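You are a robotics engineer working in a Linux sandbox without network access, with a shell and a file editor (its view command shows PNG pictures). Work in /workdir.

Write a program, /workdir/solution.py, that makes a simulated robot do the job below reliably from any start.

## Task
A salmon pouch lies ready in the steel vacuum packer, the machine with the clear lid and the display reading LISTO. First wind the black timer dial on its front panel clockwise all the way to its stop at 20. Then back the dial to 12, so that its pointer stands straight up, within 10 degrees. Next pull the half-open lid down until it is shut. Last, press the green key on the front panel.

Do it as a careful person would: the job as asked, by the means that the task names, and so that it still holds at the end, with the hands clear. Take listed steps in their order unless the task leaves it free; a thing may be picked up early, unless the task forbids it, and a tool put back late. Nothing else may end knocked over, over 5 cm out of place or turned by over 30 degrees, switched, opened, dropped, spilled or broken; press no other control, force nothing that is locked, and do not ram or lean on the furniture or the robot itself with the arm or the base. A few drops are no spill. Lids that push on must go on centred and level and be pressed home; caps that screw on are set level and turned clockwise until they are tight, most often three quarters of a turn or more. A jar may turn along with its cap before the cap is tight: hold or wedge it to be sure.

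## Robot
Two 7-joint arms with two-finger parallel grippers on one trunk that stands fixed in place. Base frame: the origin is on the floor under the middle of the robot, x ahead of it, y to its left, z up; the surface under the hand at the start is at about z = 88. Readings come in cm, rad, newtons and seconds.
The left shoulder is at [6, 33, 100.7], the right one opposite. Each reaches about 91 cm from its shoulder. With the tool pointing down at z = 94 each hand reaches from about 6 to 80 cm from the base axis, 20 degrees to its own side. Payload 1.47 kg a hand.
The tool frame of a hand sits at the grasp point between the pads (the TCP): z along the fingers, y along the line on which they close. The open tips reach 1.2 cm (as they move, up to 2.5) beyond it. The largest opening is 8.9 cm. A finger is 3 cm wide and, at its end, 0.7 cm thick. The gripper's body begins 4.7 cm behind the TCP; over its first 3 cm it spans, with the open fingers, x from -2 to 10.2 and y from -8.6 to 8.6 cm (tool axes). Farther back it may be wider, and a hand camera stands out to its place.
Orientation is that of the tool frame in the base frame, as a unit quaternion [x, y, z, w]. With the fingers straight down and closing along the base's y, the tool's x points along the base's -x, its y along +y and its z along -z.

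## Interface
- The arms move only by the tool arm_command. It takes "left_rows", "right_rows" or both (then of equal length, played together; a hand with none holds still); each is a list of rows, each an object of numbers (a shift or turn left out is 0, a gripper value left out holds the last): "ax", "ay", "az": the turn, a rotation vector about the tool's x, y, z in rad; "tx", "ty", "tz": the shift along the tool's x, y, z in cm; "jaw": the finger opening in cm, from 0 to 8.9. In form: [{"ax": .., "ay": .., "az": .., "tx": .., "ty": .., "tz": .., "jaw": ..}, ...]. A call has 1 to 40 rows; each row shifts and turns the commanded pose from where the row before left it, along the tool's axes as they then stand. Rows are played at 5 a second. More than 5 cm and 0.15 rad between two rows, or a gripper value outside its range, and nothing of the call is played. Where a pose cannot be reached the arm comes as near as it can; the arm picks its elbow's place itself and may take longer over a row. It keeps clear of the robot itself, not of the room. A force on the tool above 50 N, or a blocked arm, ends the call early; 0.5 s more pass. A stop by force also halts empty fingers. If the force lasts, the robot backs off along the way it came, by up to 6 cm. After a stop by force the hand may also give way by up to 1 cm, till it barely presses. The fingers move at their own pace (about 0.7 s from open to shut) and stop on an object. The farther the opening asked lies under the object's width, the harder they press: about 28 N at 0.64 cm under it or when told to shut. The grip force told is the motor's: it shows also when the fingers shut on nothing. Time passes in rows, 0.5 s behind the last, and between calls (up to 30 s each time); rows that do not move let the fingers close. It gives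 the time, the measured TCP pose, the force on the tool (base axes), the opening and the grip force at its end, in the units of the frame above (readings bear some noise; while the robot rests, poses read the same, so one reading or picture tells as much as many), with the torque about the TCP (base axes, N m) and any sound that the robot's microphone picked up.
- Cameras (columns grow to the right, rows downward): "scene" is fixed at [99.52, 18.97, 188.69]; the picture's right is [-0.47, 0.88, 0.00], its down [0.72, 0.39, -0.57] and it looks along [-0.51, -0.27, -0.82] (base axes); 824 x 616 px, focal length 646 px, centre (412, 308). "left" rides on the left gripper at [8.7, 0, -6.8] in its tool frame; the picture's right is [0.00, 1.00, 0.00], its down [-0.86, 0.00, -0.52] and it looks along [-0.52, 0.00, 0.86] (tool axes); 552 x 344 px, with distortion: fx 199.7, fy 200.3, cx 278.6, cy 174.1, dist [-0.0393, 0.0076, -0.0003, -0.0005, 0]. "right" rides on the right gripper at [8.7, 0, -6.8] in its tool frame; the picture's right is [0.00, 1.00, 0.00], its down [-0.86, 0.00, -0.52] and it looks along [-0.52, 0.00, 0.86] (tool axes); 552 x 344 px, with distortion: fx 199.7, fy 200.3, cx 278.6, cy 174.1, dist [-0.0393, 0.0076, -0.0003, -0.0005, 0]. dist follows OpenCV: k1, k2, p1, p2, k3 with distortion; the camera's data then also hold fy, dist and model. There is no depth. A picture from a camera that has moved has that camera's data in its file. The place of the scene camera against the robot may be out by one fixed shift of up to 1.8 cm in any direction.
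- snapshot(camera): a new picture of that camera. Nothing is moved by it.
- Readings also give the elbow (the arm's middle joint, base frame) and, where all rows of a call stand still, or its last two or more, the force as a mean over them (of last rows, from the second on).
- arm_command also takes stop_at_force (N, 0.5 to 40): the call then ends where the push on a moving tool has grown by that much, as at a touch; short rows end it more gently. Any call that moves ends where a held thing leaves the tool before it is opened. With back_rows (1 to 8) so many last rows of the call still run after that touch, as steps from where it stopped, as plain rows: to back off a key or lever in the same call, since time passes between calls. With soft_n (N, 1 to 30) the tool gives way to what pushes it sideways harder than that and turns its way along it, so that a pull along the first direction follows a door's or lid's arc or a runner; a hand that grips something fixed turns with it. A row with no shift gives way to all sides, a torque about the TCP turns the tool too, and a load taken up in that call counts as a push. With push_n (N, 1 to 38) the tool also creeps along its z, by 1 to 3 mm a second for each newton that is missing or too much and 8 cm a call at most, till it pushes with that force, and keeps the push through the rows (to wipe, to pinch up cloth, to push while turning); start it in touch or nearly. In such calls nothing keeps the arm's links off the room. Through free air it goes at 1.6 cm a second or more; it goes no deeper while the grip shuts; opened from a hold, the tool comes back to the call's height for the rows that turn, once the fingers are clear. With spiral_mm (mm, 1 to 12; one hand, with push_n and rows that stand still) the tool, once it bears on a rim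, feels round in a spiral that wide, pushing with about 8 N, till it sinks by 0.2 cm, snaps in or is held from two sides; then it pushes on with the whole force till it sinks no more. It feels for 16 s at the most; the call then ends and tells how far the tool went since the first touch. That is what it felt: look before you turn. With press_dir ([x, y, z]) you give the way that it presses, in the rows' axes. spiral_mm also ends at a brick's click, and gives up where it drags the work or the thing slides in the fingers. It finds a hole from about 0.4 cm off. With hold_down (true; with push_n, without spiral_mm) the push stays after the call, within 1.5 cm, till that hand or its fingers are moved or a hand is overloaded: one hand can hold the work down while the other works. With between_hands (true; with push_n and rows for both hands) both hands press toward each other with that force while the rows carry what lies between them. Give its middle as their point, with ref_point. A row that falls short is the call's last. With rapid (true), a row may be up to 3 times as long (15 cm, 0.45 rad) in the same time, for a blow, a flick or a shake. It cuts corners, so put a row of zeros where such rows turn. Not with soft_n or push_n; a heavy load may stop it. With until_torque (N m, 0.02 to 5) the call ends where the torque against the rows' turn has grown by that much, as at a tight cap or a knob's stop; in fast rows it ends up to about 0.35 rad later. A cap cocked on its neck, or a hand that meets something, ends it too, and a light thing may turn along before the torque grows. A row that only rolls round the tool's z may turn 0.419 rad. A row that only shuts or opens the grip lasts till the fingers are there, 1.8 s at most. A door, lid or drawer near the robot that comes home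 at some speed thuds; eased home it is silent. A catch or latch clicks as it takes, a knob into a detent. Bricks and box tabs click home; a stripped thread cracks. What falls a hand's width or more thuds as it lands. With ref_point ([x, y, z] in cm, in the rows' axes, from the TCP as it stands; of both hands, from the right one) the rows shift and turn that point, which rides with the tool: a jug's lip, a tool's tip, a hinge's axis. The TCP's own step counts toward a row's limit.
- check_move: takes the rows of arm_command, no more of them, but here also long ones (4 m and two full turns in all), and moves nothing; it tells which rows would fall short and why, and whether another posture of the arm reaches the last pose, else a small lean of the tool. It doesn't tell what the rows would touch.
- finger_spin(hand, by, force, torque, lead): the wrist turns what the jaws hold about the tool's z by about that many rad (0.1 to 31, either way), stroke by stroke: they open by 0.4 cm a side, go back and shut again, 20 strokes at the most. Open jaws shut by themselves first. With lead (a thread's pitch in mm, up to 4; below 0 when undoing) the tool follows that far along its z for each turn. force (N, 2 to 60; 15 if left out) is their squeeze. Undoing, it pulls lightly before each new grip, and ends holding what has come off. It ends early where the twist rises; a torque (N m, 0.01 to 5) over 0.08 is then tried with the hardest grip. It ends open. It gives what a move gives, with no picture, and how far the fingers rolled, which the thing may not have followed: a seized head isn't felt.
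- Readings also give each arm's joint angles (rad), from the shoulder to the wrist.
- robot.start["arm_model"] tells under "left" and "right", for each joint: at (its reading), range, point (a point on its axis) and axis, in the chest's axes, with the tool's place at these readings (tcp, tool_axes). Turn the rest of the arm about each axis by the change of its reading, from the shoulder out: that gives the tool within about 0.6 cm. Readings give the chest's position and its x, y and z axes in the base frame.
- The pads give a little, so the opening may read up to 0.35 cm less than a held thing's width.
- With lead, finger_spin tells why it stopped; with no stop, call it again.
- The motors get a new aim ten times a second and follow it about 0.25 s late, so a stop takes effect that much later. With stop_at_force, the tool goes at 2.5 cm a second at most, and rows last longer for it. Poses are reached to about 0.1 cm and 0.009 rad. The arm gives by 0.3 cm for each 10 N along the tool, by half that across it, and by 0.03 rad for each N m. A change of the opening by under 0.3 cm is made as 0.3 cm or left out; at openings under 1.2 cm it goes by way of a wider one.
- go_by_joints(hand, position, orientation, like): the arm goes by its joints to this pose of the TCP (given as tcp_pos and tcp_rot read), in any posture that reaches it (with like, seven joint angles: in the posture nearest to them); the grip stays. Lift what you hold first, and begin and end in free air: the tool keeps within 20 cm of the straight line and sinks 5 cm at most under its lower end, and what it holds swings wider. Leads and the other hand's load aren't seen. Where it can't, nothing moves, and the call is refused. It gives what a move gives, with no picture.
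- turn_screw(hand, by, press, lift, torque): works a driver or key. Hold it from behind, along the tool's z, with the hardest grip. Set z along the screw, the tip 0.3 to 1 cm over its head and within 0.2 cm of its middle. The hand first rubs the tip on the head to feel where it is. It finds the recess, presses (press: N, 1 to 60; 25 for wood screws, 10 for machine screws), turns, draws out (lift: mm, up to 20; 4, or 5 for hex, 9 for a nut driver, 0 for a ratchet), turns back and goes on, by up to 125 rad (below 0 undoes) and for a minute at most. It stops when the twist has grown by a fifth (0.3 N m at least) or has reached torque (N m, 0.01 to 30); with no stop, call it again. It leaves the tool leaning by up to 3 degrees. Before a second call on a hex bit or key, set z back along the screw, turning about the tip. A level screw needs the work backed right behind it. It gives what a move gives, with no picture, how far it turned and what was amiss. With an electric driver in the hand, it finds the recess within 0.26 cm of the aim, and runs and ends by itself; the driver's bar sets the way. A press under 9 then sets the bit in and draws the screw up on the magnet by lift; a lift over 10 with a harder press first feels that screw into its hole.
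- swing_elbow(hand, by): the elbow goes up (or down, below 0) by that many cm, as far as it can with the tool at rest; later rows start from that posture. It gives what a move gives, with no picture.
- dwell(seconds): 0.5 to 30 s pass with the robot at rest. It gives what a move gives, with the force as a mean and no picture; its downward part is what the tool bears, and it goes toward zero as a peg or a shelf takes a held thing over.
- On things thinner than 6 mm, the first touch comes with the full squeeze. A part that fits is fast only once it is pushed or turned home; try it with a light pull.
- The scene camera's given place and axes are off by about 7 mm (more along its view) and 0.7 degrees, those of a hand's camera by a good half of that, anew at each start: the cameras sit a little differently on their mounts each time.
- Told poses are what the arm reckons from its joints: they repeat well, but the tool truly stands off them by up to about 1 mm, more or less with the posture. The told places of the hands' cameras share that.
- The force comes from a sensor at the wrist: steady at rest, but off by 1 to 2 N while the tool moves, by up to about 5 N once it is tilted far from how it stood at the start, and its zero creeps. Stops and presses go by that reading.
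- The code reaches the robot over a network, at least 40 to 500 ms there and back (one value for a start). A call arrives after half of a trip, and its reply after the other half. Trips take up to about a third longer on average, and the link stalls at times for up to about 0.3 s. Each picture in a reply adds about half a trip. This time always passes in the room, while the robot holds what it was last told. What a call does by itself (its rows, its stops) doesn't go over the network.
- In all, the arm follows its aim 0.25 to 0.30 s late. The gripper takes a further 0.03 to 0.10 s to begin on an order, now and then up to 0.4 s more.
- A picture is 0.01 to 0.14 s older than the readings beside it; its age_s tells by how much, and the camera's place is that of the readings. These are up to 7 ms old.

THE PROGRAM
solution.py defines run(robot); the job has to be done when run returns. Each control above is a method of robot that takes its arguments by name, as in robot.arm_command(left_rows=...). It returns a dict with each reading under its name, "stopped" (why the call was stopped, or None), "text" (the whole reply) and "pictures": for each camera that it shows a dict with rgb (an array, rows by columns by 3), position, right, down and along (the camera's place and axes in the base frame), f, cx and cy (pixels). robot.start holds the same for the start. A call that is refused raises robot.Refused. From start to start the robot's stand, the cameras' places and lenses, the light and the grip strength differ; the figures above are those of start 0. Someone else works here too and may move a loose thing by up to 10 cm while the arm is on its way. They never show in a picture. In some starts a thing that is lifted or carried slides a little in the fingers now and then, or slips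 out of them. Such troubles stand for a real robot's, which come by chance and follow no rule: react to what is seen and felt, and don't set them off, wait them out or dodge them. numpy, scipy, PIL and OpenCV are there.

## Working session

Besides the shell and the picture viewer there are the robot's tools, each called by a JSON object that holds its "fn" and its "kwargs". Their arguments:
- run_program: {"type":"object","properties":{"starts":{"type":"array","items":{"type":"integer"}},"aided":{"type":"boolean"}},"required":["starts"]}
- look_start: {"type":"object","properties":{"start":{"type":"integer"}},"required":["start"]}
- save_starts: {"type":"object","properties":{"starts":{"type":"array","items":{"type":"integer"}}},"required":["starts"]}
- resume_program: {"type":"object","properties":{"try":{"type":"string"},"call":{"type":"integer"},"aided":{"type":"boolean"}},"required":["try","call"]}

Start 0 reads:
time_s: 0.0
left_tcp_pos: [32.73, 33.01, 122.99]
left_tcp_rot: [-0.001, 1.0, 0.0, 0.0]
left_force: [0.0, 0.0, 0.0]
left_ft_torque: [0.0, 0.0, 0.0]
left_grip_width: 8.88
left_grasp_force: 0.0
left_joint angles: [1.562, -0.915, -0.569, 1.688, -0.559, 2.203, -2.304]
left_elbow: [8.7, 53.51, 122.11]
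right_tcp_pos: [32.72, -33.03, 122.93]
right_tcp_rot: [0.001, 1.0, -0.001, -0.001]
right_force: [0.0, 0.0, 0.0]
right_ft_torque: [0.0, 0.0, 0.0]
right_grip_width: 8.88
right_grasp_force: 0.0
right_joint angles: [1.136, -0.728, -0.522, 1.724, -0.382, 2.046, -2.59]
right_elbow: [1.61, -48.71, 125.6]
chest position: [-0.0, -0.01, 100.73]
chest axes: [[1.0, 0.0, 0.0], [0.0, 1.0, 0.0], [0.0, 0.0, 1.0]]
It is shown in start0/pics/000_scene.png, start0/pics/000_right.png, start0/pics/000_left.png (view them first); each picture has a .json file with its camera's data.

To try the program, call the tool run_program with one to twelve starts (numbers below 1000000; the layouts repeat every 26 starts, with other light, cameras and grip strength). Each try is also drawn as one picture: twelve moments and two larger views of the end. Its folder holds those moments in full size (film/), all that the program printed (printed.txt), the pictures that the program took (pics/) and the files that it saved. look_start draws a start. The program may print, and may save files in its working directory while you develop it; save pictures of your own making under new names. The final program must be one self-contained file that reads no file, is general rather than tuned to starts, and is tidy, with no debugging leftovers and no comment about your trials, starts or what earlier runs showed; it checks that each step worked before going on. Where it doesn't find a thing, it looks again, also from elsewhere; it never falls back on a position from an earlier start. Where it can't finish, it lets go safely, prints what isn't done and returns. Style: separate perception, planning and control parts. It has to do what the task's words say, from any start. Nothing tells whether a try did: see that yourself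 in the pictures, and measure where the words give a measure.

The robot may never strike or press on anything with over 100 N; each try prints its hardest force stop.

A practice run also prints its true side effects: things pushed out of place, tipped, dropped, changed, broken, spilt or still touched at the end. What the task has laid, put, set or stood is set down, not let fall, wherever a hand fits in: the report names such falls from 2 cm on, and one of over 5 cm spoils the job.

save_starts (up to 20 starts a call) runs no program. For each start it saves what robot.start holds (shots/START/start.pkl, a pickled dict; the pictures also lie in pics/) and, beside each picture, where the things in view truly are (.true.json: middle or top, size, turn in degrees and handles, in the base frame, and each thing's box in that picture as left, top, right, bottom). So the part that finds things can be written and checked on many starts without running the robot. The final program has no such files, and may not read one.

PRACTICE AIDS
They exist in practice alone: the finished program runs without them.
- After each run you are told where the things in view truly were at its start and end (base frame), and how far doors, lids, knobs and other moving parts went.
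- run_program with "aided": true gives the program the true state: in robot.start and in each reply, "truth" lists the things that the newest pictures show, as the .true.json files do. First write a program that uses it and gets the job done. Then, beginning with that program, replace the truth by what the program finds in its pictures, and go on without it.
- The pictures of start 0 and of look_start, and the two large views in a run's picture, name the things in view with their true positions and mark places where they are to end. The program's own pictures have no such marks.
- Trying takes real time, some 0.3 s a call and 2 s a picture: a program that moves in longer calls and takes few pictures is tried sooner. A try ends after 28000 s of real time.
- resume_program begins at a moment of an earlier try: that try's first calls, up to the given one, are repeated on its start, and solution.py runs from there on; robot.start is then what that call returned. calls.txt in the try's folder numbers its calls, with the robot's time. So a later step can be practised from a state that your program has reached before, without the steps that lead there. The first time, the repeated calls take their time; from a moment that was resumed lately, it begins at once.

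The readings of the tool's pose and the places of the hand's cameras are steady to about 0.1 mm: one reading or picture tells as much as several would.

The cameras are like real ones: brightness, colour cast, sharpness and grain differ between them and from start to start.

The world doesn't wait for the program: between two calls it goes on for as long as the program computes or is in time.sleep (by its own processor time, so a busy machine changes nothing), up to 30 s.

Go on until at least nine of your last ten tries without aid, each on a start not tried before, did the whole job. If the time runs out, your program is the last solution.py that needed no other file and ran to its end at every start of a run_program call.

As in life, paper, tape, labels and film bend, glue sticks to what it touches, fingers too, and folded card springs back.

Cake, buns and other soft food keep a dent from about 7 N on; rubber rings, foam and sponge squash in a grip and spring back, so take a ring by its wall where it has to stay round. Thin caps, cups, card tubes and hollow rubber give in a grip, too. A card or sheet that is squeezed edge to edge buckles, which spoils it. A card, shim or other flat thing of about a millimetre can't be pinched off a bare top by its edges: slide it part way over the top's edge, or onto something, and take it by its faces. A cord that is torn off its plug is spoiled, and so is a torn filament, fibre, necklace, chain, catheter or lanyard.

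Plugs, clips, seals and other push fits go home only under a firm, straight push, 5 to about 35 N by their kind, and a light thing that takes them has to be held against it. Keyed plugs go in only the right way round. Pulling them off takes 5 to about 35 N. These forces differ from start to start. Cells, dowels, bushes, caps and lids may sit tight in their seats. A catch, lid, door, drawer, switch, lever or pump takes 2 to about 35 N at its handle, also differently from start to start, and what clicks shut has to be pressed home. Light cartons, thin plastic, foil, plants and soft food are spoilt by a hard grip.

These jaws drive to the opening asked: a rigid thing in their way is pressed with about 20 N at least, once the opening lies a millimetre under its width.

```bash
cd /workdir; ls -laR . | head -50; cat start0/pics/*.json
```

```text
.:
total 16
drwxr-xr-x  4 agent agent 4096 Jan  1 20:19 .
drwxr-xr-x 22 root  root  4096 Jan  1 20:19 ..
drwxr-xr-x  2 agent agent 4096 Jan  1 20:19 pics
drwxr-xr-x  3 agent agent 4096 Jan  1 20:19 start0

./pics:
total 8
drwxr-xr-x 2 agent agent 4096 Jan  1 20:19 .
drwxr-xr-x 4 agent agent 4096 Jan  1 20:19 ..

./start0:
total 12
drwxr-xr-x 3 agent agent 4096 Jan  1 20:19 .
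drwxr-xr-x 4 agent agent 4096 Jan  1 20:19 ..
drwxr-xr-x 2 agent agent 4096 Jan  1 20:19 pics

./start0/pics:
total 1184
drwxr-xr-x 2 agent agent   4096 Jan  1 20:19 .
drwxr-xr-x 3 agent agent   4096 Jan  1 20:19 ..
-rw-r--r-- 1 agent agent    274 Jan  1  1970 000_left.json
-rw-r--r-- 1 agent agent 263854 Jan  1  1970 000_left.png
-rw-r--r-- 1 agent agent    275 Jan  1  1970 000_right.json
-rw-r--r-- 1 agent agent 238208 Jan  1  1970 000_right.png
-rw-r--r-- 1 agent agent    196 Jan  1  1970 000_scene.json
-rw-r--r-- 1 agent agent 679985 Jan  1  1970 000_scene.png
{"position": [23.96, 32.98, 129.67], "right": [-0.0002, 1.0, 0.0007], "down": [0.8554, -0.0002, 0.5179], "along": [0.5179, 0.0007, -0.8554], "f": 199.7, "cx": 278.6, "cy": 174.1, "fy": 200.3, "dist": [-0.0393, 0.0076, -0.0003, -0.0005, 0], "model": "radial", "age_s": 0.015}{"position": [24.12, -32.97, 129.64], "right": [0.0032, 1.0, 0.0002], "down": [0.8562, -0.0028, 0.5167], "along": [0.5167, -0.0015, -0.8562], "f": 199.7, "cx": 278.6, "cy": 174.1, "fy": 200.3, "dist": [-0.0393, 0.0076, -0.0003, -0.0005, 0], "model": "radial", "age_s": 0.045}{"position": [99.52, 18.97, 188.69], "right": [-0.4746, 0.8802, 0.0], "down": [0.7205, 0.3885, -0.5744], "along": [-0.5056, -0.2726, -0.8186], "f": 646.0, "cx": 412.0, "cy": 308.0, "age_s": 0.047}
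```

View /workdir/start0/pics/000_scene.png

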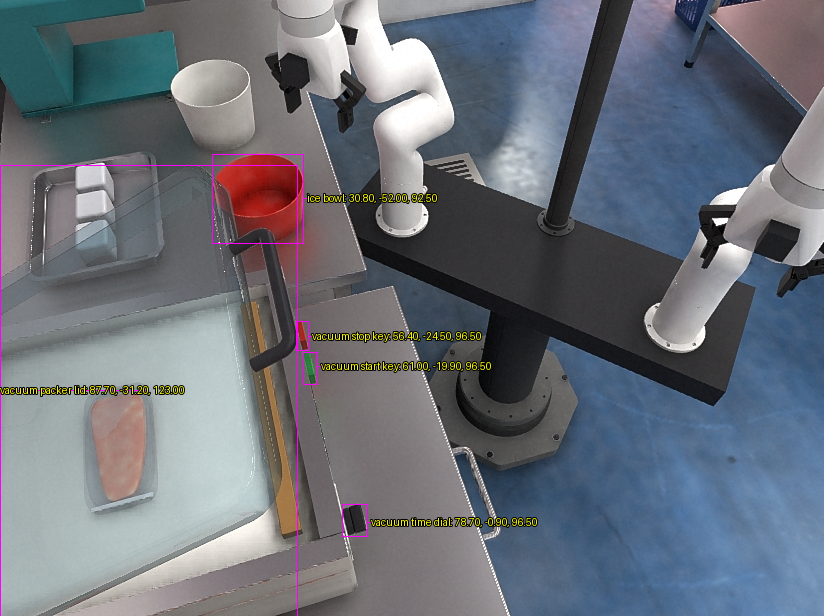

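View /workdir/start0/pics/000_right.png

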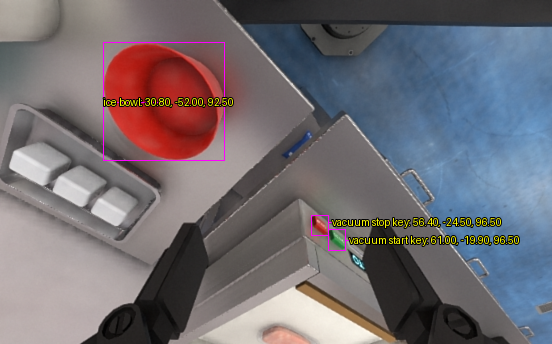

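View /workdir/start0/pics/000_left.png

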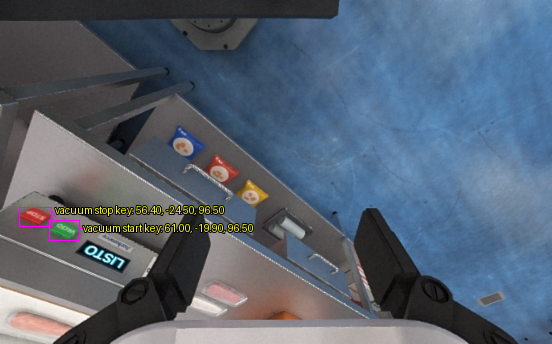

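{"fn": "save_starts", "kwargs": {"starts": [0,1,2,3,4,5,6,7,8,9,10,11,12]}}

```text
shots/0: start.pkl, pics/000_scene.true.json, pics/000_right.true.json, pics/000_left.true.json
shots/1: start.pkl, pics/000_scene.true.json, pics/000_right.true.json, pics/000_left.true.json
shots/2: start.pkl, pics/000_scene.true.json, pics/000_right.true.json, pics/000_left.true.json
shots/3: start.pkl, pics/000_scene.true.json, pics/000_right.true.json, pics/000_left.true.json
shots/4: start.pkl, pics/000_scene.true.json, pics/000_right.true.json, pics/000_left.true.json
shots/5: start.pkl, pics/000_scene.true.json, pics/000_right.true.json, pics/000_left.true.json
shots/6: start.pkl, pics/000_scene.true.json, pics/000_right.true.json, pics/000_left.true.json
shots/7: start.pkl, pics/000_scene.true.json, pics/000_right.true.json, pics/000_left.true.json
shots/8: start.pkl, pics/000_scene.true.json, pics/000_right.true.json, pics/000_left.true.json
shots/9: start.pkl, pics/000_scene.true.json, pics/000_right.true.json, pics/000_left.true.json
shots/10: start.pkl, pics/000_scene.true.json, pics/000_right.true.json, pics/000_left.true.json
shots/11: start.pkl, pics/000_scene.true.json, pics/000_right.true.json, pics/000_left.true.json
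shots/12: start.pkl, pics/000_scene.true.json, pics/000_right.true.json, pics/000_left.true.json
```

```bash
cd /workdir; ls -R shots | head -30; cat shots/0/pics/*.true.json; python3 -c "
import pickle
d=pickle.load(open('shots/0/start.pkl','rb'))
for k,v in d.items():
    if k!='pictures': print(k,v)
print({k:{a:(b if a!='rgb' else b.shape) for a,b in v.items()} for k,v in d['pictures'].items()})
"; nproc; python3 -c "import cv2,scipy,numpy;print(cv2.__version__,scipy.__version__,numpy.__version__)"; pip list 2>/dev/null
```

```text
shots:
0
1
10
11
12
2
3
4
5
6
7
8
9

shots/0:
pics
start.pkl

shots/0/pics:
000_left.json
000_left.png
000_left.true.json
000_right.json
000_right.png
000_right.true.json
000_scene.json
000_scene.png
000_scene.true.json

{"time_s": 0.0, "things": [{"name": "vacuum time dial", "centre": [78.7, -0.9, 96.5], "handles": [[78.1, -0.3, 96.5]], "moves": "turns", "axis": [0.71, -0.71, 0.0], "pivot": [79.6, -1.8, 96.5], "now": 0.0, "shut_open": [0.0, 180.0]}, {"name": "vacuum packer lid", "centre": [87.7, -31.2, 123.0], "handles": [[69.6, -13.0, 133.0]], "moves": "turns", "axis": [0.71, 0.71, 0.0], "pivot": [102.6, -46.0, 111.2], "now": 25.0, "shut_open": [0.0, 60.0]}, {"name": "vacuum start key", "centre": [61.0, -19.9, 96.5], "handles": [[60.5, -19.5, 96.5]], "moves": "slides", "axis": [0.71, -0.71, 0.0], "now": -0.0, "shut_open": [0.0, 0.5], "box": [49, 220, 79, 240]}, {"name": "vacuum stop key", "centre": [56.4, -24.5, 96.5], "handles": [[55.9, -24.1, 96.5]], "moves": "slides", "axis": [0.71, -0.71, 0.0], "now": -0.0, "shut_open": [0.0, 0.5], "box": [19, 207, 51, 226]}, {"name": "ice bowl", "centre": [30.8, -52.0, 92.5], "size": [18.0, 17.5, 9.0], "yaw": 45.0, "tilt": 0, "foot_top_z": [88.0, 97.0]}]}{"time_s": 0.0, "things": [{"name": "vacuum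 time dial", "centre": [78.7, -0.9, 96.5], "handles": [[78.1, -0.3, 96.5]], "moves": "turns", "axis": [0.71, -0.71, 0.0], "pivot": [79.6, -1.8, 96.5], "now": 0.0, "shut_open": [0.0, 180.0]}, {"name": "vacuum packer lid", "centre": [87.7, -31.2, 123.0], "handles": [[69.6, -13.0, 133.0]], "moves": "turns", "axis": [0.71, 0.71, 0.0], "pivot": [102.6, -46.0, 111.2], "now": 25.0, "shut_open": [0.0, 60.0]}, {"name": "vacuum start key", "centre": [61.0, -19.9, 96.5], "handles": [[60.5, -19.5, 96.5]], "moves": "slides", "axis": [0.71, -0.71, 0.0], "now": -0.0, "shut_open": [0.0, 0.5], "box": [328, 229, 345, 250]}, {"name": "vacuum stop key", "centre": [56.4, -24.5, 96.5], "handles": [[55.9, -24.1, 96.5]], "moves": "slides", "axis": [0.71, -0.71, 0.0], "now": -0.0, "shut_open": [0.0, 0.5], "box": [311, 215, 328, 235]}, {"name": "ice bowl", "centre": [30.8, -52.0, 92.5], "size": [18.0, 17.5, 9.0], "yaw": 45.0, "tilt": 0, "foot_top_z": [88.0, 97.0], "box": [103, 42, 224, 160]}]}{"time_s": 0.0, "things": [{"name": "vacuum time dial", "centre": [78.7, -0.9, 96.5], "handles": [[78.1, -0.3, 96.5]], "moves": "turns", "axis": [0.71, -0.71, 0.0], "pivot": [79.6, -1.8, 96.5], "now": 0.0, "shut_open": [0.0, 180.0], "box": [342, 504, 367, 536]}, {"name": "vacuum packer lid", "centre": [87.7, -31.2, 123.0], "handles": [[69.6, -13.0, 133.0]], "moves": "turns", "axis": [0.71, 0.71, 0.0], "pivot": [102.6, -46.0, 111.2], "now": 25.0, "shut_open": [0.0, 60.0], "box": [0, 165, 297, 616]}, {"name": "vacuum start key", "centre": [61.0, -19.9, 96.5], "handles": [[60.5, -19.5, 96.5]], "moves": "slides", "axis": [0.71, -0.71, 0.0], "now": -0.0, "shut_open": [0.0, 0.5], "box": [303, 352, 317, 384]}, {"name": "vacuum stop key", "centre": [56.4, -24.5, 96.5], "handles": [[55.9, -24.1, 96.5]], "moves": "slides",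 "axis": [0.71, -0.71, 0.0], "now": -0.0, "shut_open": [0.0, 0.5], "box": [296, 321, 308, 350]}, {"name": "ice bowl", "centre": [30.8, -52.0, 92.5], "size": [18.0, 17.5, 9.0], "yaw": 45.0, "tilt": 0, "foot_top_z": [88.0, 97.0], "box": [212, 154, 303, 243]}]}stopped None
text time_s: 0.0
left_tcp_pos: [32.73, 33.01, 122.99]
left_tcp_rot: [-0.001, 1.0, 0.0, 0.0]
left_force: [0.0, 0.0, 0.0]
left_ft_torque: [0.0, 0.0, 0.0]
left_grip_width: 8.88
left_grasp_force: 0.0
left_joint angles: [1.562, -0.915, -0.569, 1.688, -0.559, 2.203, -2.304]
left_elbow: [8.7, 53.51, 122.11]
right_tcp_pos: [32.72, -33.03, 122.93]
right_tcp_rot: [0.001, 1.0, -0.001, -0.001]
right_force: [0.0, 0.0, 0.0]
right_ft_torque: [0.0, 0.0, 0.0]
right_grip_width: 8.88
right_grasp_force: 0.0
right_joint angles: [1.136, -0.728, -0.522, 1.724, -0.382, 2.046, -2.59]
right_elbow: [1.61, -48.71, 125.6]
chest position: [-0.0, -0.01, 100.73]
chest axes: [[1.0, 0.0, 0.0], [0.0, 1.0, 0.0], [0.0, 0.0, 1.0]]
time_s 0.0
left_tcp_pos [32.73, 33.01, 122.99]
left_tcp_rot [-0.001, 1.0, 0.0, 0.0]
left_force [0.0, 0.0, 0.0]
left_ft_torque [0.0, 0.0, 0.0]
left_grip_width 8.88
left_grasp_force 0.0
left_joint angles [1.562, -0.915, -0.569, 1.688, -0.559, 2.203, -2.304]
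left_elbow [8.7, 53.51, 122.11]
right_tcp_pos [32.72, -33.03, 122.93]
right_tcp_rot [0.001, 1.0, -0.001, -0.001]
right_force [0.0, 0.0, 0.0]
right_ft_torque [0.0, 0.0, 0.0]
right_grip_width 8.88
right_grasp_force 0.0
right_joint angles [1.136, -0.728, -0.522, 1.724, -0.382, 2.046, -2.59]
right_elbow [1.61, -48.71, 125.6]
chest position [-0.0, -0.01, 100.73]
chest axes [[1.0, 0.0, 0.0], [0.0, 1.0, 0.0], [0.0, 0.0, 1.0]]
arm_model {'left': {'at': [1.56277, -0.91403, -0.56968, 1.68756, -0.55851, 2.20295, -2.30418], 'range': [[-3.05433, 3.05433], [-2.02458, 2.05949], [-3.05433, 3.05433], [-0.05236, 3.15905], [-3.05433, 3.05433], [-1.65806, 3.10669], [-3.05433, 3.05433]], 'point': [[6.0, 33.0, 0.0], [6.0, 33.0, 0.0], [5.81, 56.2, 17.89], [8.67, 53.53, 21.39], [27.62, 38.66, 46.94], [27.62, 38.66, 46.94], [32.72, 33.02, 37.25]], 'axis': [[0.0, 0.0, -1.0], [1.0, 0.0081, 0.0], [0.0064, -0.7919, -0.6106], [0.8394, 0.3361, -0.4271], [-0.5405, 0.5986, -0.5912], [0.742, 0.6704, 0.0003], [-0.0005, 0.0001, 1.0]], 'slides': [False, False, False, False, False, False, False], 'tcp': [32.73, 33.02, 22.27], 'tool_axes': [[-1.0, -0.0013, -0.0005], [-0.0013, 1.0, -0.0001], [0.0005, -0.0001, -1.0]]}, 'right': {'at': [1.13586, -0.72833, -0.52133, 1.72421, -0.38188, 2.04605, -2.58989], 'range': [[-3.05433, 3.05433], [-2.02458, 2.05949], [-3.05433, 3.05433], [-0.05236, 3.15905], [-3.05433, 3.05433], [-1.65806, 3.10669], [-3.05433, 3.05433]], 'point': [[6.0, -33.0, 0.0], [6.0, -33.0, 0.0], [-2.22, -50.69, 21.87], [1.59, -48.71, 24.9], [26.28, -36.96, 46.93], [26.28, -36.96, 46.93], [32.75, -32.99, 37.22]], 'axis': [[0.0, 0.0, 1.0], [-0.9069, 0.4213, 0.0], [-0.2804, -0.6036, 0.7463], [-0.6299, 0.7024, 0.3314], [0.7587, 0.465, 0.4563], [-0.5225, 0.8527, -0.0002], [-0.0011, -0.0009, -1.0]], 'slides':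 [False, False, False, False, False, False, False], 'tcp': [32.73, -33.01, 22.24], 'tool_axes': [[-1.0, 0.002, 0.0011], [0.002, 1.0, -0.0009], [-0.0011, -0.0009, -1.0]]}}
{'scene': {'position': array([ 99.52,  18.97, 188.69]), 'right': array([-0.4746,  0.8802,  0.    ]), 'down': array([ 0.7205,  0.3885, -0.5744]), 'along': array([-0.5056, -0.2726, -0.8186]), 'f': 646.0, 'cx': 412.0, 'cy': 308.0, 'age_s': 0.047, 'rgb': (616, 824, 3)}, 'right': {'position': array([ 24.12, -32.97, 129.64]), 'right': array([3.2e-03, 1.0e+00, 2.0e-04]), 'down': array([ 0.8562, -0.0028,  0.5167]), 'along': array([ 0.5167, -0.0015, -0.8562]), 'f': 199.7, 'cx': 278.6, 'cy': 174.1, 'fy': 200.3, 'dist': array([-0.0393,  0.0076, -0.0003, -0.0005,  0.    ]), 'model': 'radial', 'age_s': 0.045, 'rgb': (344, 552, 3)}, 'left': {'position': array([ 23.96,  32.98, 129.67]), 'right': array([-2.e-04,  1.e+00,  7.e-04]), 'down': array([ 8.554e-01, -2.000e-04,  5.179e-01]), 'along': array([ 5.179e-01,  7.000e-04, -8.554e-01]), 'f': 199.7, 'cx': 278.6, 'cy': 174.1, 'fy': 200.3, 'dist': array([-0.0393,  0.0076, -0.0003, -0.0005,  0.    ]), 'model': 'radial', 'age_s': 0.015, 'rgb': (344, 552, 3)}}
2
4.12.0 1.16.1 2.3.5
```

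```bash
cd /workdir; cat > show.py <<'E'
import json,sys,pickle,numpy as np,cv2,glob
ids=sorted(int(p.split('/')[1]) for p in glob.glob('shots/*'))
for s in ids:
    th={}
    for c in ['scene','left','right']:
        for t in json.load(open(f'shots/{s}/pics/000_{c}.true.json'))['things']: th[t['name']]=t
    d=pickle.load(open(f'shots/{s}/start.pkl','rb'))
    print(s,'cam',d['pictures']['scene']['position'],d['pictures']['scene']['along'],d['pictures']['scene']['f'],d['left_tcp_pos'],d['right_tcp_pos'],d['chest position'])
    for n,t in th.items():
        print('   ',n,t['centre'],t.get('handles',''),t.get('axis',''),t.get('pivot',''),t.get('now',''),t.get('shut_open',''),t.get('size',''))
E
python3 show.py
python3 - <<'E'
import cv2,numpy as np
for k,ids in enumerate([range(1,7),range(7,13)]):
    ims=[cv2.resize(cv2.imread(f'/workdir/shots/{s}/pics/000_scene.png'),None,fx=.8,fy=.8,interpolation=cv2.INTER_AREA) for s in ids]
    cv2.imwrite(f'/workdir/pics/m{k}.png',np.vstack([np.hstack(ims[:3]),np.hstack(ims[3:])]))
E
```

```text
0 cam [ 99.52  18.97 188.69] [-0.5056 -0.2726 -0.8186] 646.0 [32.73, 33.01, 122.99] [32.72, -33.03, 122.93] [-0.0, -0.01, 100.73]
    vacuum time dial [78.7, -0.9, 96.5] [[78.1, -0.3, 96.5]] [0.71, -0.71, 0.0] [79.6, -1.8, 96.5] 0.0 [0.0, 180.0] 
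    vacuum packer lid [87.7, -31.2, 123.0] [[69.6, -13.0, 133.0]] [0.71, 0.71, 0.0] [102.6, -46.0, 111.2] 25.0 [0.0, 60.0] 
    vacuum start key [61.0, -19.9, 96.5] [[60.5, -19.5, 96.5]] [0.71, -0.71, 0.0]  -0.0 [0.0, 0.5] 
    vacuum stop key [56.4, -24.5, 96.5] [[55.9, -24.1, 96.5]] [0.71, -0.71, 0.0]  -0.0 [0.0, 0.5] 
    ice bowl [30.8, -52.0, 92.5]      [18.0, 17.5, 9.0]
1 cam [ 89.06  50.07 171.52] [-0.4273 -0.604  -0.6727] 633.6 [32.66, 32.99, 122.94] [32.67, -32.94, 122.97] [-0.02, -0.02, 100.68]
    vacuum time dial [78.7, 6.2, 96.5] [[78.1, 6.8, 96.5]] [0.71, -0.71, 0.0] [79.6, 5.2, 96.5] 0.0 [0.0, 180.0] 
    vacuum packer lid [87.7, -24.1, 123.0] [[69.6, -6.0, 133.0]] [0.71, 0.71, 0.0] [102.6, -39.0, 111.2] 25.0 [0.0, 60.0] 
    vacuum start key [61.0, -12.9, 96.5] [[60.5, -12.4, 96.5]] [0.71, -0.71, 0.0]  -0.0 [0.0, 0.5] 
    ice bowl [30.8, -45.0, 92.5]      [18.0, 17.5, 9.0]
    vacuum stop key [56.4, -17.5, 96.5] [[55.9, -17.0, 96.5]] [0.71, -0.71, 0.0]  -0.0 [0.0, 0.5] 
2 cam [110.49  64.03 195.91] [-0.4925 -0.5597 -0.6664] 846.2 [32.71, 33.0, 122.96] [32.7, -33.03, 122.96] [0.01, -0.0, 100.7]
    vacuum time dial [75.1, 2.6, 96.5] [[74.5, 3.3, 96.5]] [0.71, -0.71, 0.0] [76.1, 1.7, 96.5] 0.0 [0.0, 180.0] 
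    vacuum packer lid [84.2, -27.6, 123.0] [[66.1, -9.5, 133.0]] [0.71, 0.71, 0.0] [99.1, -42.5, 111.2] 25.0 [0.0, 60.0] 
    vacuum start key [57.4, -16.4, 96.5] [[57.0, -15.9, 96.5]] [0.71, -0.71, 0.0]  -0.0 [0.0, 0.5] 
    vacuum stop key [52.8, -21.0, 96.5] [[52.4, -20.5, 96.5]] [0.71, -0.71, 0.0]  -0.0 [0.0, 0.5] 
    ice bowl [27.3, -48.5, 92.5]      [18.0, 17.5, 9.0]
3 cam [128.65  88.53 225.26] [-0.462  -0.5752 -0.675 ] 846.2 [32.68, 33.02, 122.96] [32.7, -32.98, 122.92] [0.0, 0.02, 100.69]
    vacuum time dial [78.7, -0.9, 96.5] [[78.1, -0.3, 96.5]] [0.71, -0.71, 0.0] [79.6, -1.8, 96.5] 0.0 [0.0, 180.0] 
    vacuum packer lid [87.7, -31.2, 123.0] [[69.6, -13.0, 133.0]] [0.71, 0.71, 0.0] [102.6, -46.0, 111.2] 25.0 [0.0, 60.0] 
    vacuum start key [61.0, -19.9, 96.5] [[60.5, -19.5, 96.5]] [0.71, -0.71, 0.0]  -0.0 [0.0, 0.5] 
    vacuum stop key [56.4, -24.5, 96.5] [[55.9, -24.1, 96.5]] [0.71, -0.71, 0.0]  -0.0 [0.0, 0.5] 
    ice bowl [30.8, -52.0, 92.5]      [18.0, 17.5, 9.0]
4 cam [125.65  53.66 192.43] [-0.5967 -0.4628 -0.6556] 846.2 [32.68, 32.95, 122.95] [32.69, -33.01, 122.97] [-0.0, 0.01, 100.69]
    vacuum time dial [78.7, 6.2, 96.5] [[78.1, 6.8, 96.5]] [0.71, -0.71, 0.0] [79.6, 5.2, 96.5] 0.0 [0.0, 180.0] 
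    vacuum packer lid [87.7, -24.1, 123.0] [[69.6, -6.0, 133.0]] [0.71, 0.71, 0.0] [102.6, -39.0, 111.2] 25.0 [0.0, 60.0] 
    vacuum start key [61.0, -12.9, 96.5] [[60.5, -12.4, 96.5]] [0.71, -0.71, 0.0]  -0.0 [0.0, 0.5] 
    ice bowl [30.8, -45.0, 92.5]      [18.0, 17.5, 9.0]
    vacuum stop key [56.4, -17.5, 96.5] [[55.9, -17.0, 96.5]] [0.71, -0.71, 0.0]  -0.0 [0.0, 0.5] 
5 cam [ 74.66  36.91 190.14] [-0.1874 -0.5128 -0.8378] 825.2 [32.69, 33.0, 122.94] [32.69, -32.98, 122.96] [-0.0, 0.01, 100.69]
    vacuum time dial [75.1, 2.6, 96.5] [[74.5, 3.3, 96.5]] [0.71, -0.71, 0.0] [76.1, 1.7, 96.5] 0.0 [0.0, 180.0] 
    vacuum packer lid [84.2, -27.6, 123.0] [[66.1, -9.5, 133.0]] [0.71, 0.71, 0.0] [99.1, -42.5, 111.2] 25.0 [0.0, 60.0] 
    vacuum start key [57.4, -16.4, 96.5] [[57.0, -15.9, 96.5]] [0.71, -0.71, 0.0]  -0.0 [0.0, 0.5] 
    vacuum stop key [52.8, -21.0, 96.5] [[52.4, -20.5, 96.5]] [0.71, -0.71, 0.0]  -0.0 [0.0, 0.5] 
    ice bowl [27.3, -48.5, 92.5]      [18.0, 17.5, 9.0]
6 cam [ 80.06  43.1  185.55] [-0.3147 -0.5374 -0.7824] 661.7 [32.71, 32.99, 122.97] [32.66, -33.03, 122.94] [-0.02, 0.01, 100.7]
    vacuum time dial [78.7, -0.9, 96.5] [[78.1, -0.3, 96.5]] [0.71, -0.71, 0.0] [79.6, -1.8, 96.5] 0.0 [0.0, 180.0] 
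    vacuum packer lid [87.7, -31.2, 123.0] [[69.6, -13.0, 133.0]] [0.71, 0.71, 0.0] [102.6, -46.0, 111.2] 25.0 [0.0, 60.0] 
    vacuum start key [61.0, -19.9, 96.5] [[60.5, -19.5, 96.5]] [0.71, -0.71, 0.0]  -0.0 [0.0, 0.5] 
    vacuum stop key [56.4, -24.5, 96.5] [[55.9, -24.1, 96.5]] [0.71, -0.71, 0.0]  -0.0 [0.0, 0.5] 
    ice bowl [30.8, -52.0, 92.5]      [18.0, 17.5, 9.0]
7 cam [101.45  52.15 212.88] [-0.3956 -0.4488 -0.8013] 846.2 [32.67, 33.03, 122.96] [32.67, -33.01, 122.95] [-0.01, -0.01, 100.7]
    vacuum time dial [78.7, 6.2, 96.5] [[78.1, 6.8, 96.5]] [0.71, -0.71, 0.0] [79.6, 5.2, 96.5] 0.0 [0.0, 180.0] 
    vacuum packer lid [87.7, -24.1, 123.0] [[69.6, -6.0, 133.0]] [0.71, 0.71, 0.0] [102.6, -39.0, 111.2] 25.0 [0.0, 60.0] 
    vacuum start key [61.0, -12.9, 96.5] [[60.5, -12.4, 96.5]] [0.71, -0.71, 0.0]  -0.0 [0.0, 0.5] 
    ice bowl [30.8, -45.0, 92.5]      [18.0, 17.5, 9.0]
    vacuum stop key [56.4, -17.5, 96.5] [[55.9, -17.0, 96.5]] [0.71, -0.71, 0.0]  -0.0 [0.0, 0.5] 
8 cam [116.93  68.93 190.33] [-0.5062 -0.5942 -0.625 ] 846.2 [32.7, 33.01, 122.95] [32.69, -33.03, 123.02] [-0.01, -0.01, 100.7]
    vacuum time dial [82.2, 2.6, 96.5] [[81.6, 3.3, 96.5]] [0.71, -0.71, 0.0] [83.2, 1.7, 96.5] 0.0 [0.0, 180.0] 
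    vacuum packer lid [91.3, -27.6, 123.0] [[73.1, -9.5, 133.0]] [0.71, 0.71, 0.0] [106.1, -42.5, 111.2] 25.0 [0.0, 60.0] 
    vacuum start key [64.5, -16.4, 96.5] [[64.0, -15.9, 96.5]] [0.71, -0.71, 0.0]  -0.0 [0.0, 0.5] 
    ice bowl [34.4, -48.5, 92.5]      [18.0, 17.5, 9.0]
    vacuum stop key [59.9, -21.0, 96.5] [[59.4, -20.5, 96.5]] [0.71, -0.71, 0.0]  -0.0 [0.0, 0.5] 
9 cam [ 81.46  37.   189.55] [-0.3277 -0.474  -0.8173] 651.7 [32.69, 33.0, 122.96] [32.64, -32.96, 122.88] [-0.01, -0.0, 100.7]
    vacuum time dial [78.7, -0.9, 96.5] [[78.1, -0.3, 96.5]] [0.71, -0.71, 0.0] [79.6, -1.8, 96.5] 0.0 [0.0, 180.0] 
    vacuum packer lid [87.7, -31.2, 123.0] [[69.6, -13.0, 133.0]] [0.71, 0.71, 0.0] [102.6, -46.0, 111.2] 25.0 [0.0, 60.0] 
    vacuum start key [61.0, -19.9, 96.5] [[60.5, -19.5, 96.5]] [0.71, -0.71, 0.0]  -0.0 [0.0, 0.5] 
    vacuum stop key [56.4, -24.5, 96.5] [[55.9, -24.1, 96.5]] [0.71, -0.71, 0.0]  -0.0 [0.0, 0.5] 
    ice bowl [30.8, -52.0, 92.5]      [18.0, 17.5, 9.0]
10 cam [119.49  44.64 204.89] [-0.5375 -0.3807 -0.7524] 846.2 [32.7, 32.99, 122.97] [32.71, -33.01, 122.96] [0.01, 0.0, 100.7]
    vacuum time dial [78.7, 6.2, 96.5] [[78.1, 6.8, 96.5]] [0.71, -0.71, 0.0] [79.6, 5.2, 96.5] 0.0 [0.0, 180.0] 
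    vacuum packer lid [87.7, -24.1, 123.0] [[69.6, -6.0, 133.0]] [0.71, 0.71, 0.0] [102.6, -39.0, 111.2] 25.0 [0.0, 60.0] 
    vacuum start key [61.0, -12.9, 96.5] [[60.5, -12.4, 96.5]] [0.71, -0.71, 0.0]  -0.0 [0.0, 0.5] 
    ice bowl [30.8, -45.0, 92.5]      [18.0, 17.5, 9.0]
    vacuum stop key [56.4, -17.5, 96.5] [[55.9, -17.0, 96.5]] [0.71, -0.71, 0.0]  -0.0 [0.0, 0.5] 
11 cam [ 88.04  32.73 189.76] [-0.3725 -0.4137 -0.8307] 627.0 [32.69, 33.01, 122.96] [32.7, -33.0, 122.94] [0.03, -0.01, 100.69]
    vacuum time dial [82.2, 2.6, 96.5] [[81.6, 3.3, 96.5]] [0.71, -0.71, 0.0] [83.2, 1.7, 96.5] 0.0 [0.0, 180.0] 
    vacuum packer lid [91.3, -27.6, 123.0] [[73.1, -9.5, 133.0]] [0.71, 0.71, 0.0] [106.1, -42.5, 111.2] 25.0 [0.0, 60.0] 
    vacuum start key [64.5, -16.4, 96.5] [[64.0, -15.9, 96.5]] [0.71, -0.71, 0.0]  -0.0 [0.0, 0.5] 
    ice bowl [34.4, -48.5, 92.5]      [18.0, 17.5, 9.0]
    vacuum stop key [59.9, -21.0, 96.5] [[59.4, -20.5, 96.5]] [0.71, -0.71, 0.0]  -0.0 [0.0, 0.5] 
12 cam [ 97.65  43.74 172.71] [-0.5179 -0.5547 -0.6512] 610.9 [32.7, 32.97, 122.97] [32.68, -32.99, 122.94] [0.01, 0.01, 100.7]
    vacuum time dial [78.7, -0.9, 96.5] [[78.1, -0.3, 96.5]] [0.71, -0.71, 0.0] [79.6, -1.8, 96.5] 0.0 [0.0, 180.0] 
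    vacuum packer lid [87.7, -31.2, 123.0] [[69.6, -13.0, 133.0]] [0.71, 0.71, 0.0] [102.6, -46.0, 111.2] 25.0 [0.0, 60.0] 
    vacuum start key [61.0, -19.9, 96.5] [[60.5, -19.5, 96.5]] [0.71, -0.71, 0.0]  -0.0 [0.0, 0.5] 
    vacuum stop key [56.4, -24.5, 96.5] [[55.9, -24.1, 96.5]] [0.71, -0.71, 0.0]  -0.0 [0.0, 0.5] 
    ice bowl [30.8, -52.0, 92.5]      [18.0, 17.5, 9.0]
```

View /workdir/pics/m0.png

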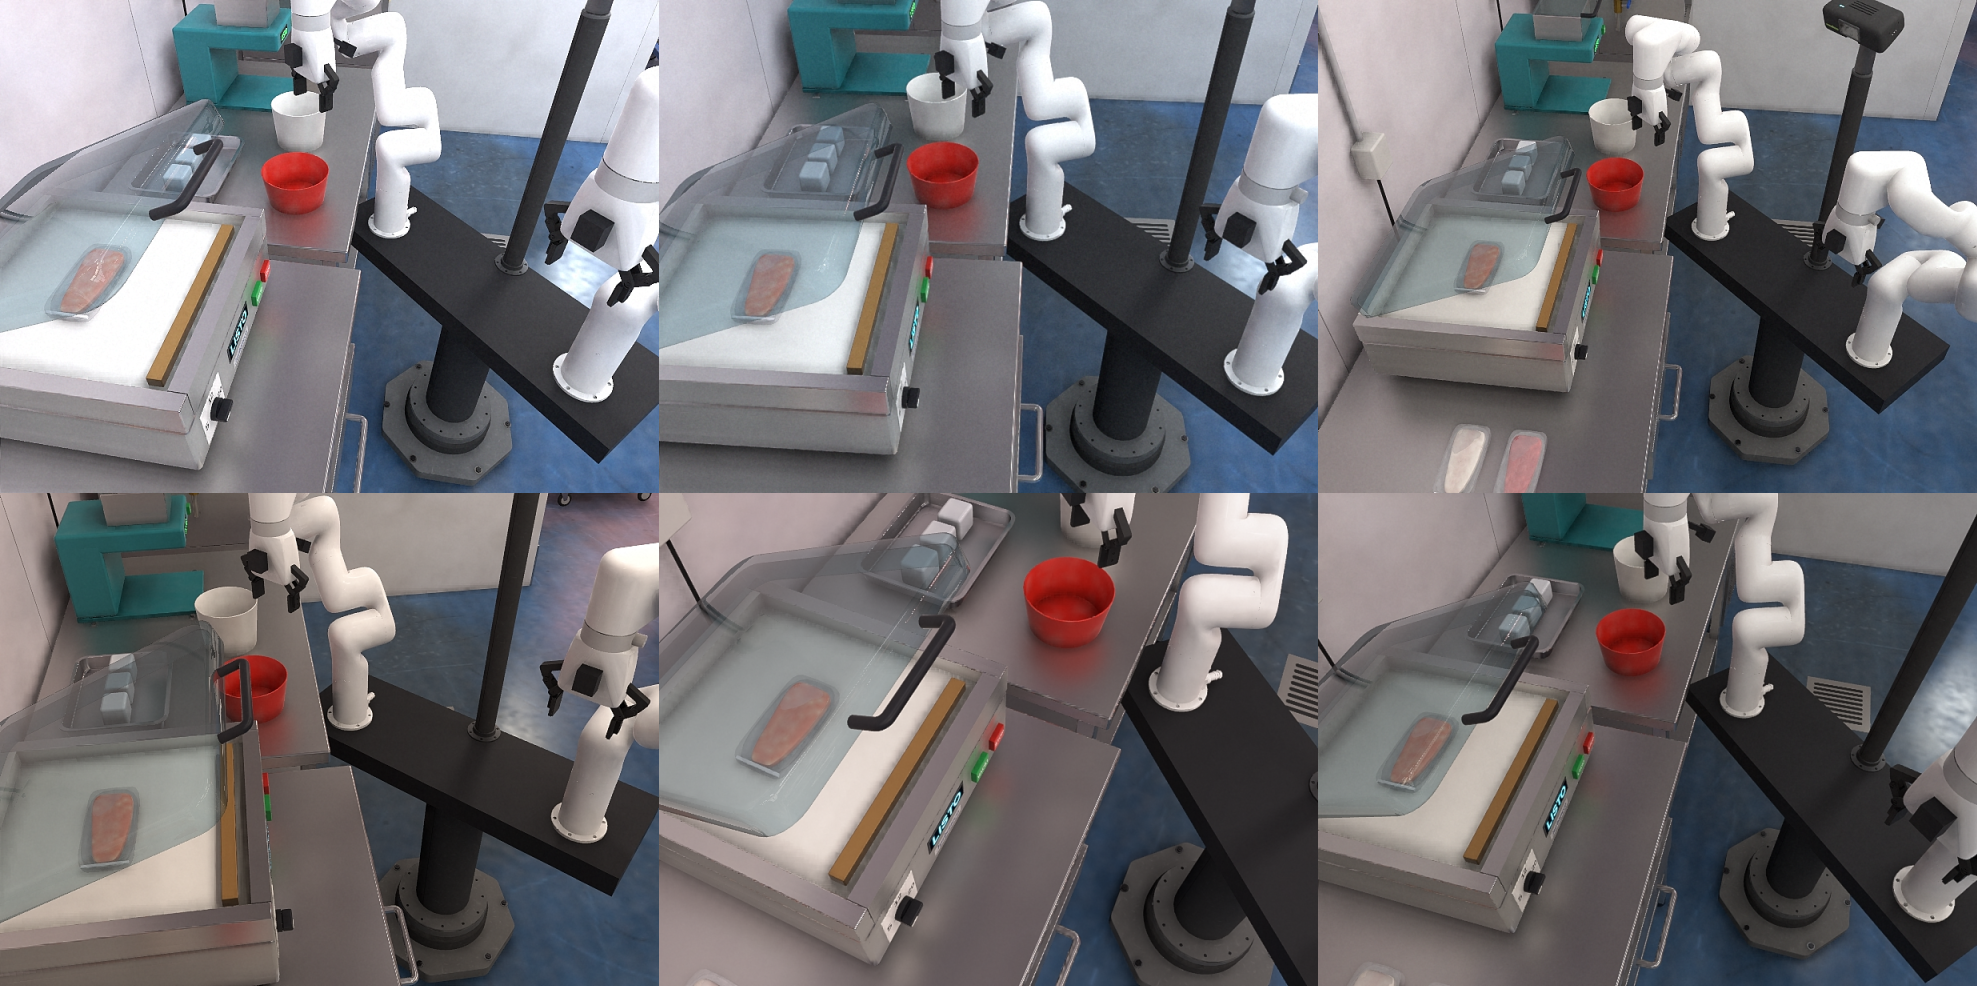

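View /workdir/pics/m1.png

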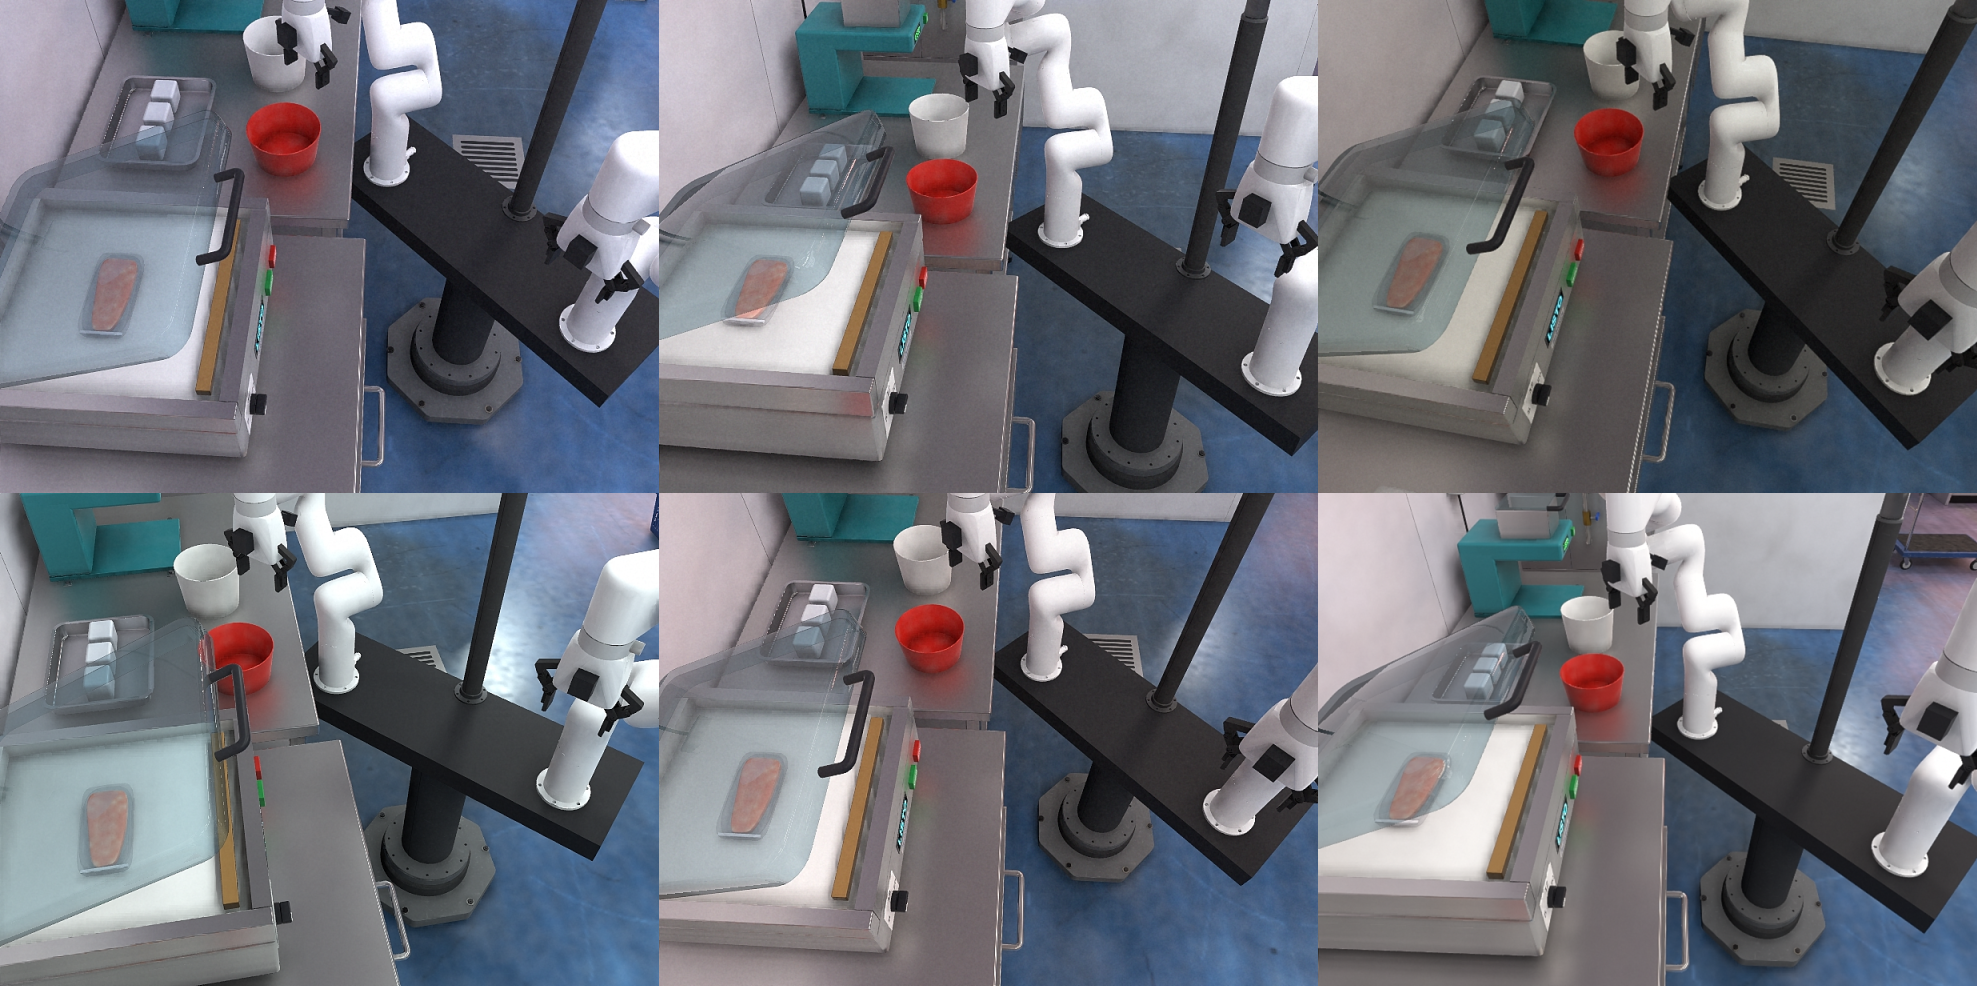

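{"fn": "save_starts", "kwargs": {"starts": [13,14,15,16,17,18,19,20,21,22,23,24,25]}}

```text
shots/13: start.pkl, pics/000_scene.true.json, pics/000_right.true.json, pics/000_left.true.json
shots/14: start.pkl, pics/000_scene.true.json, pics/000_right.true.json, pics/000_left.true.json
shots/15: start.pkl, pics/000_scene.true.json, pics/000_right.true.json, pics/000_left.true.json
shots/16: start.pkl, pics/000_scene.true.json, pics/000_right.true.json, pics/000_left.true.json
shots/17: start.pkl, pics/000_scene.true.json, pics/000_right.true.json, pics/000_left.true.json
shots/18: start.pkl, pics/000_scene.true.json, pics/000_right.true.json, pics/000_left.true.json
shots/19: start.pkl, pics/000_scene.true.json, pics/000_right.true.json, pics/000_left.true.json
shots/20: start.pkl, pics/000_scene.true.json, pics/000_right.true.json, pics/000_left.true.json
shots/21: start.pkl, pics/000_scene.true.json, pics/000_right.true.json, pics/000_left.true.json
shots/22: start.pkl, pics/000_scene.true.json, pics/000_right.true.json, pics/000_left.true.json
shots/23: start.pkl, pics/000_scene.true.json, pics/000_right.true.json, pics/000_left.true.json
shots/24: start.pkl, pics/000_scene.true.json, pics/000_right.true.json, pics/000_left.true.json
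shots/25: start.pkl, pics/000_scene.true.json, pics/000_right.true.json, pics/000_left.true.json
```

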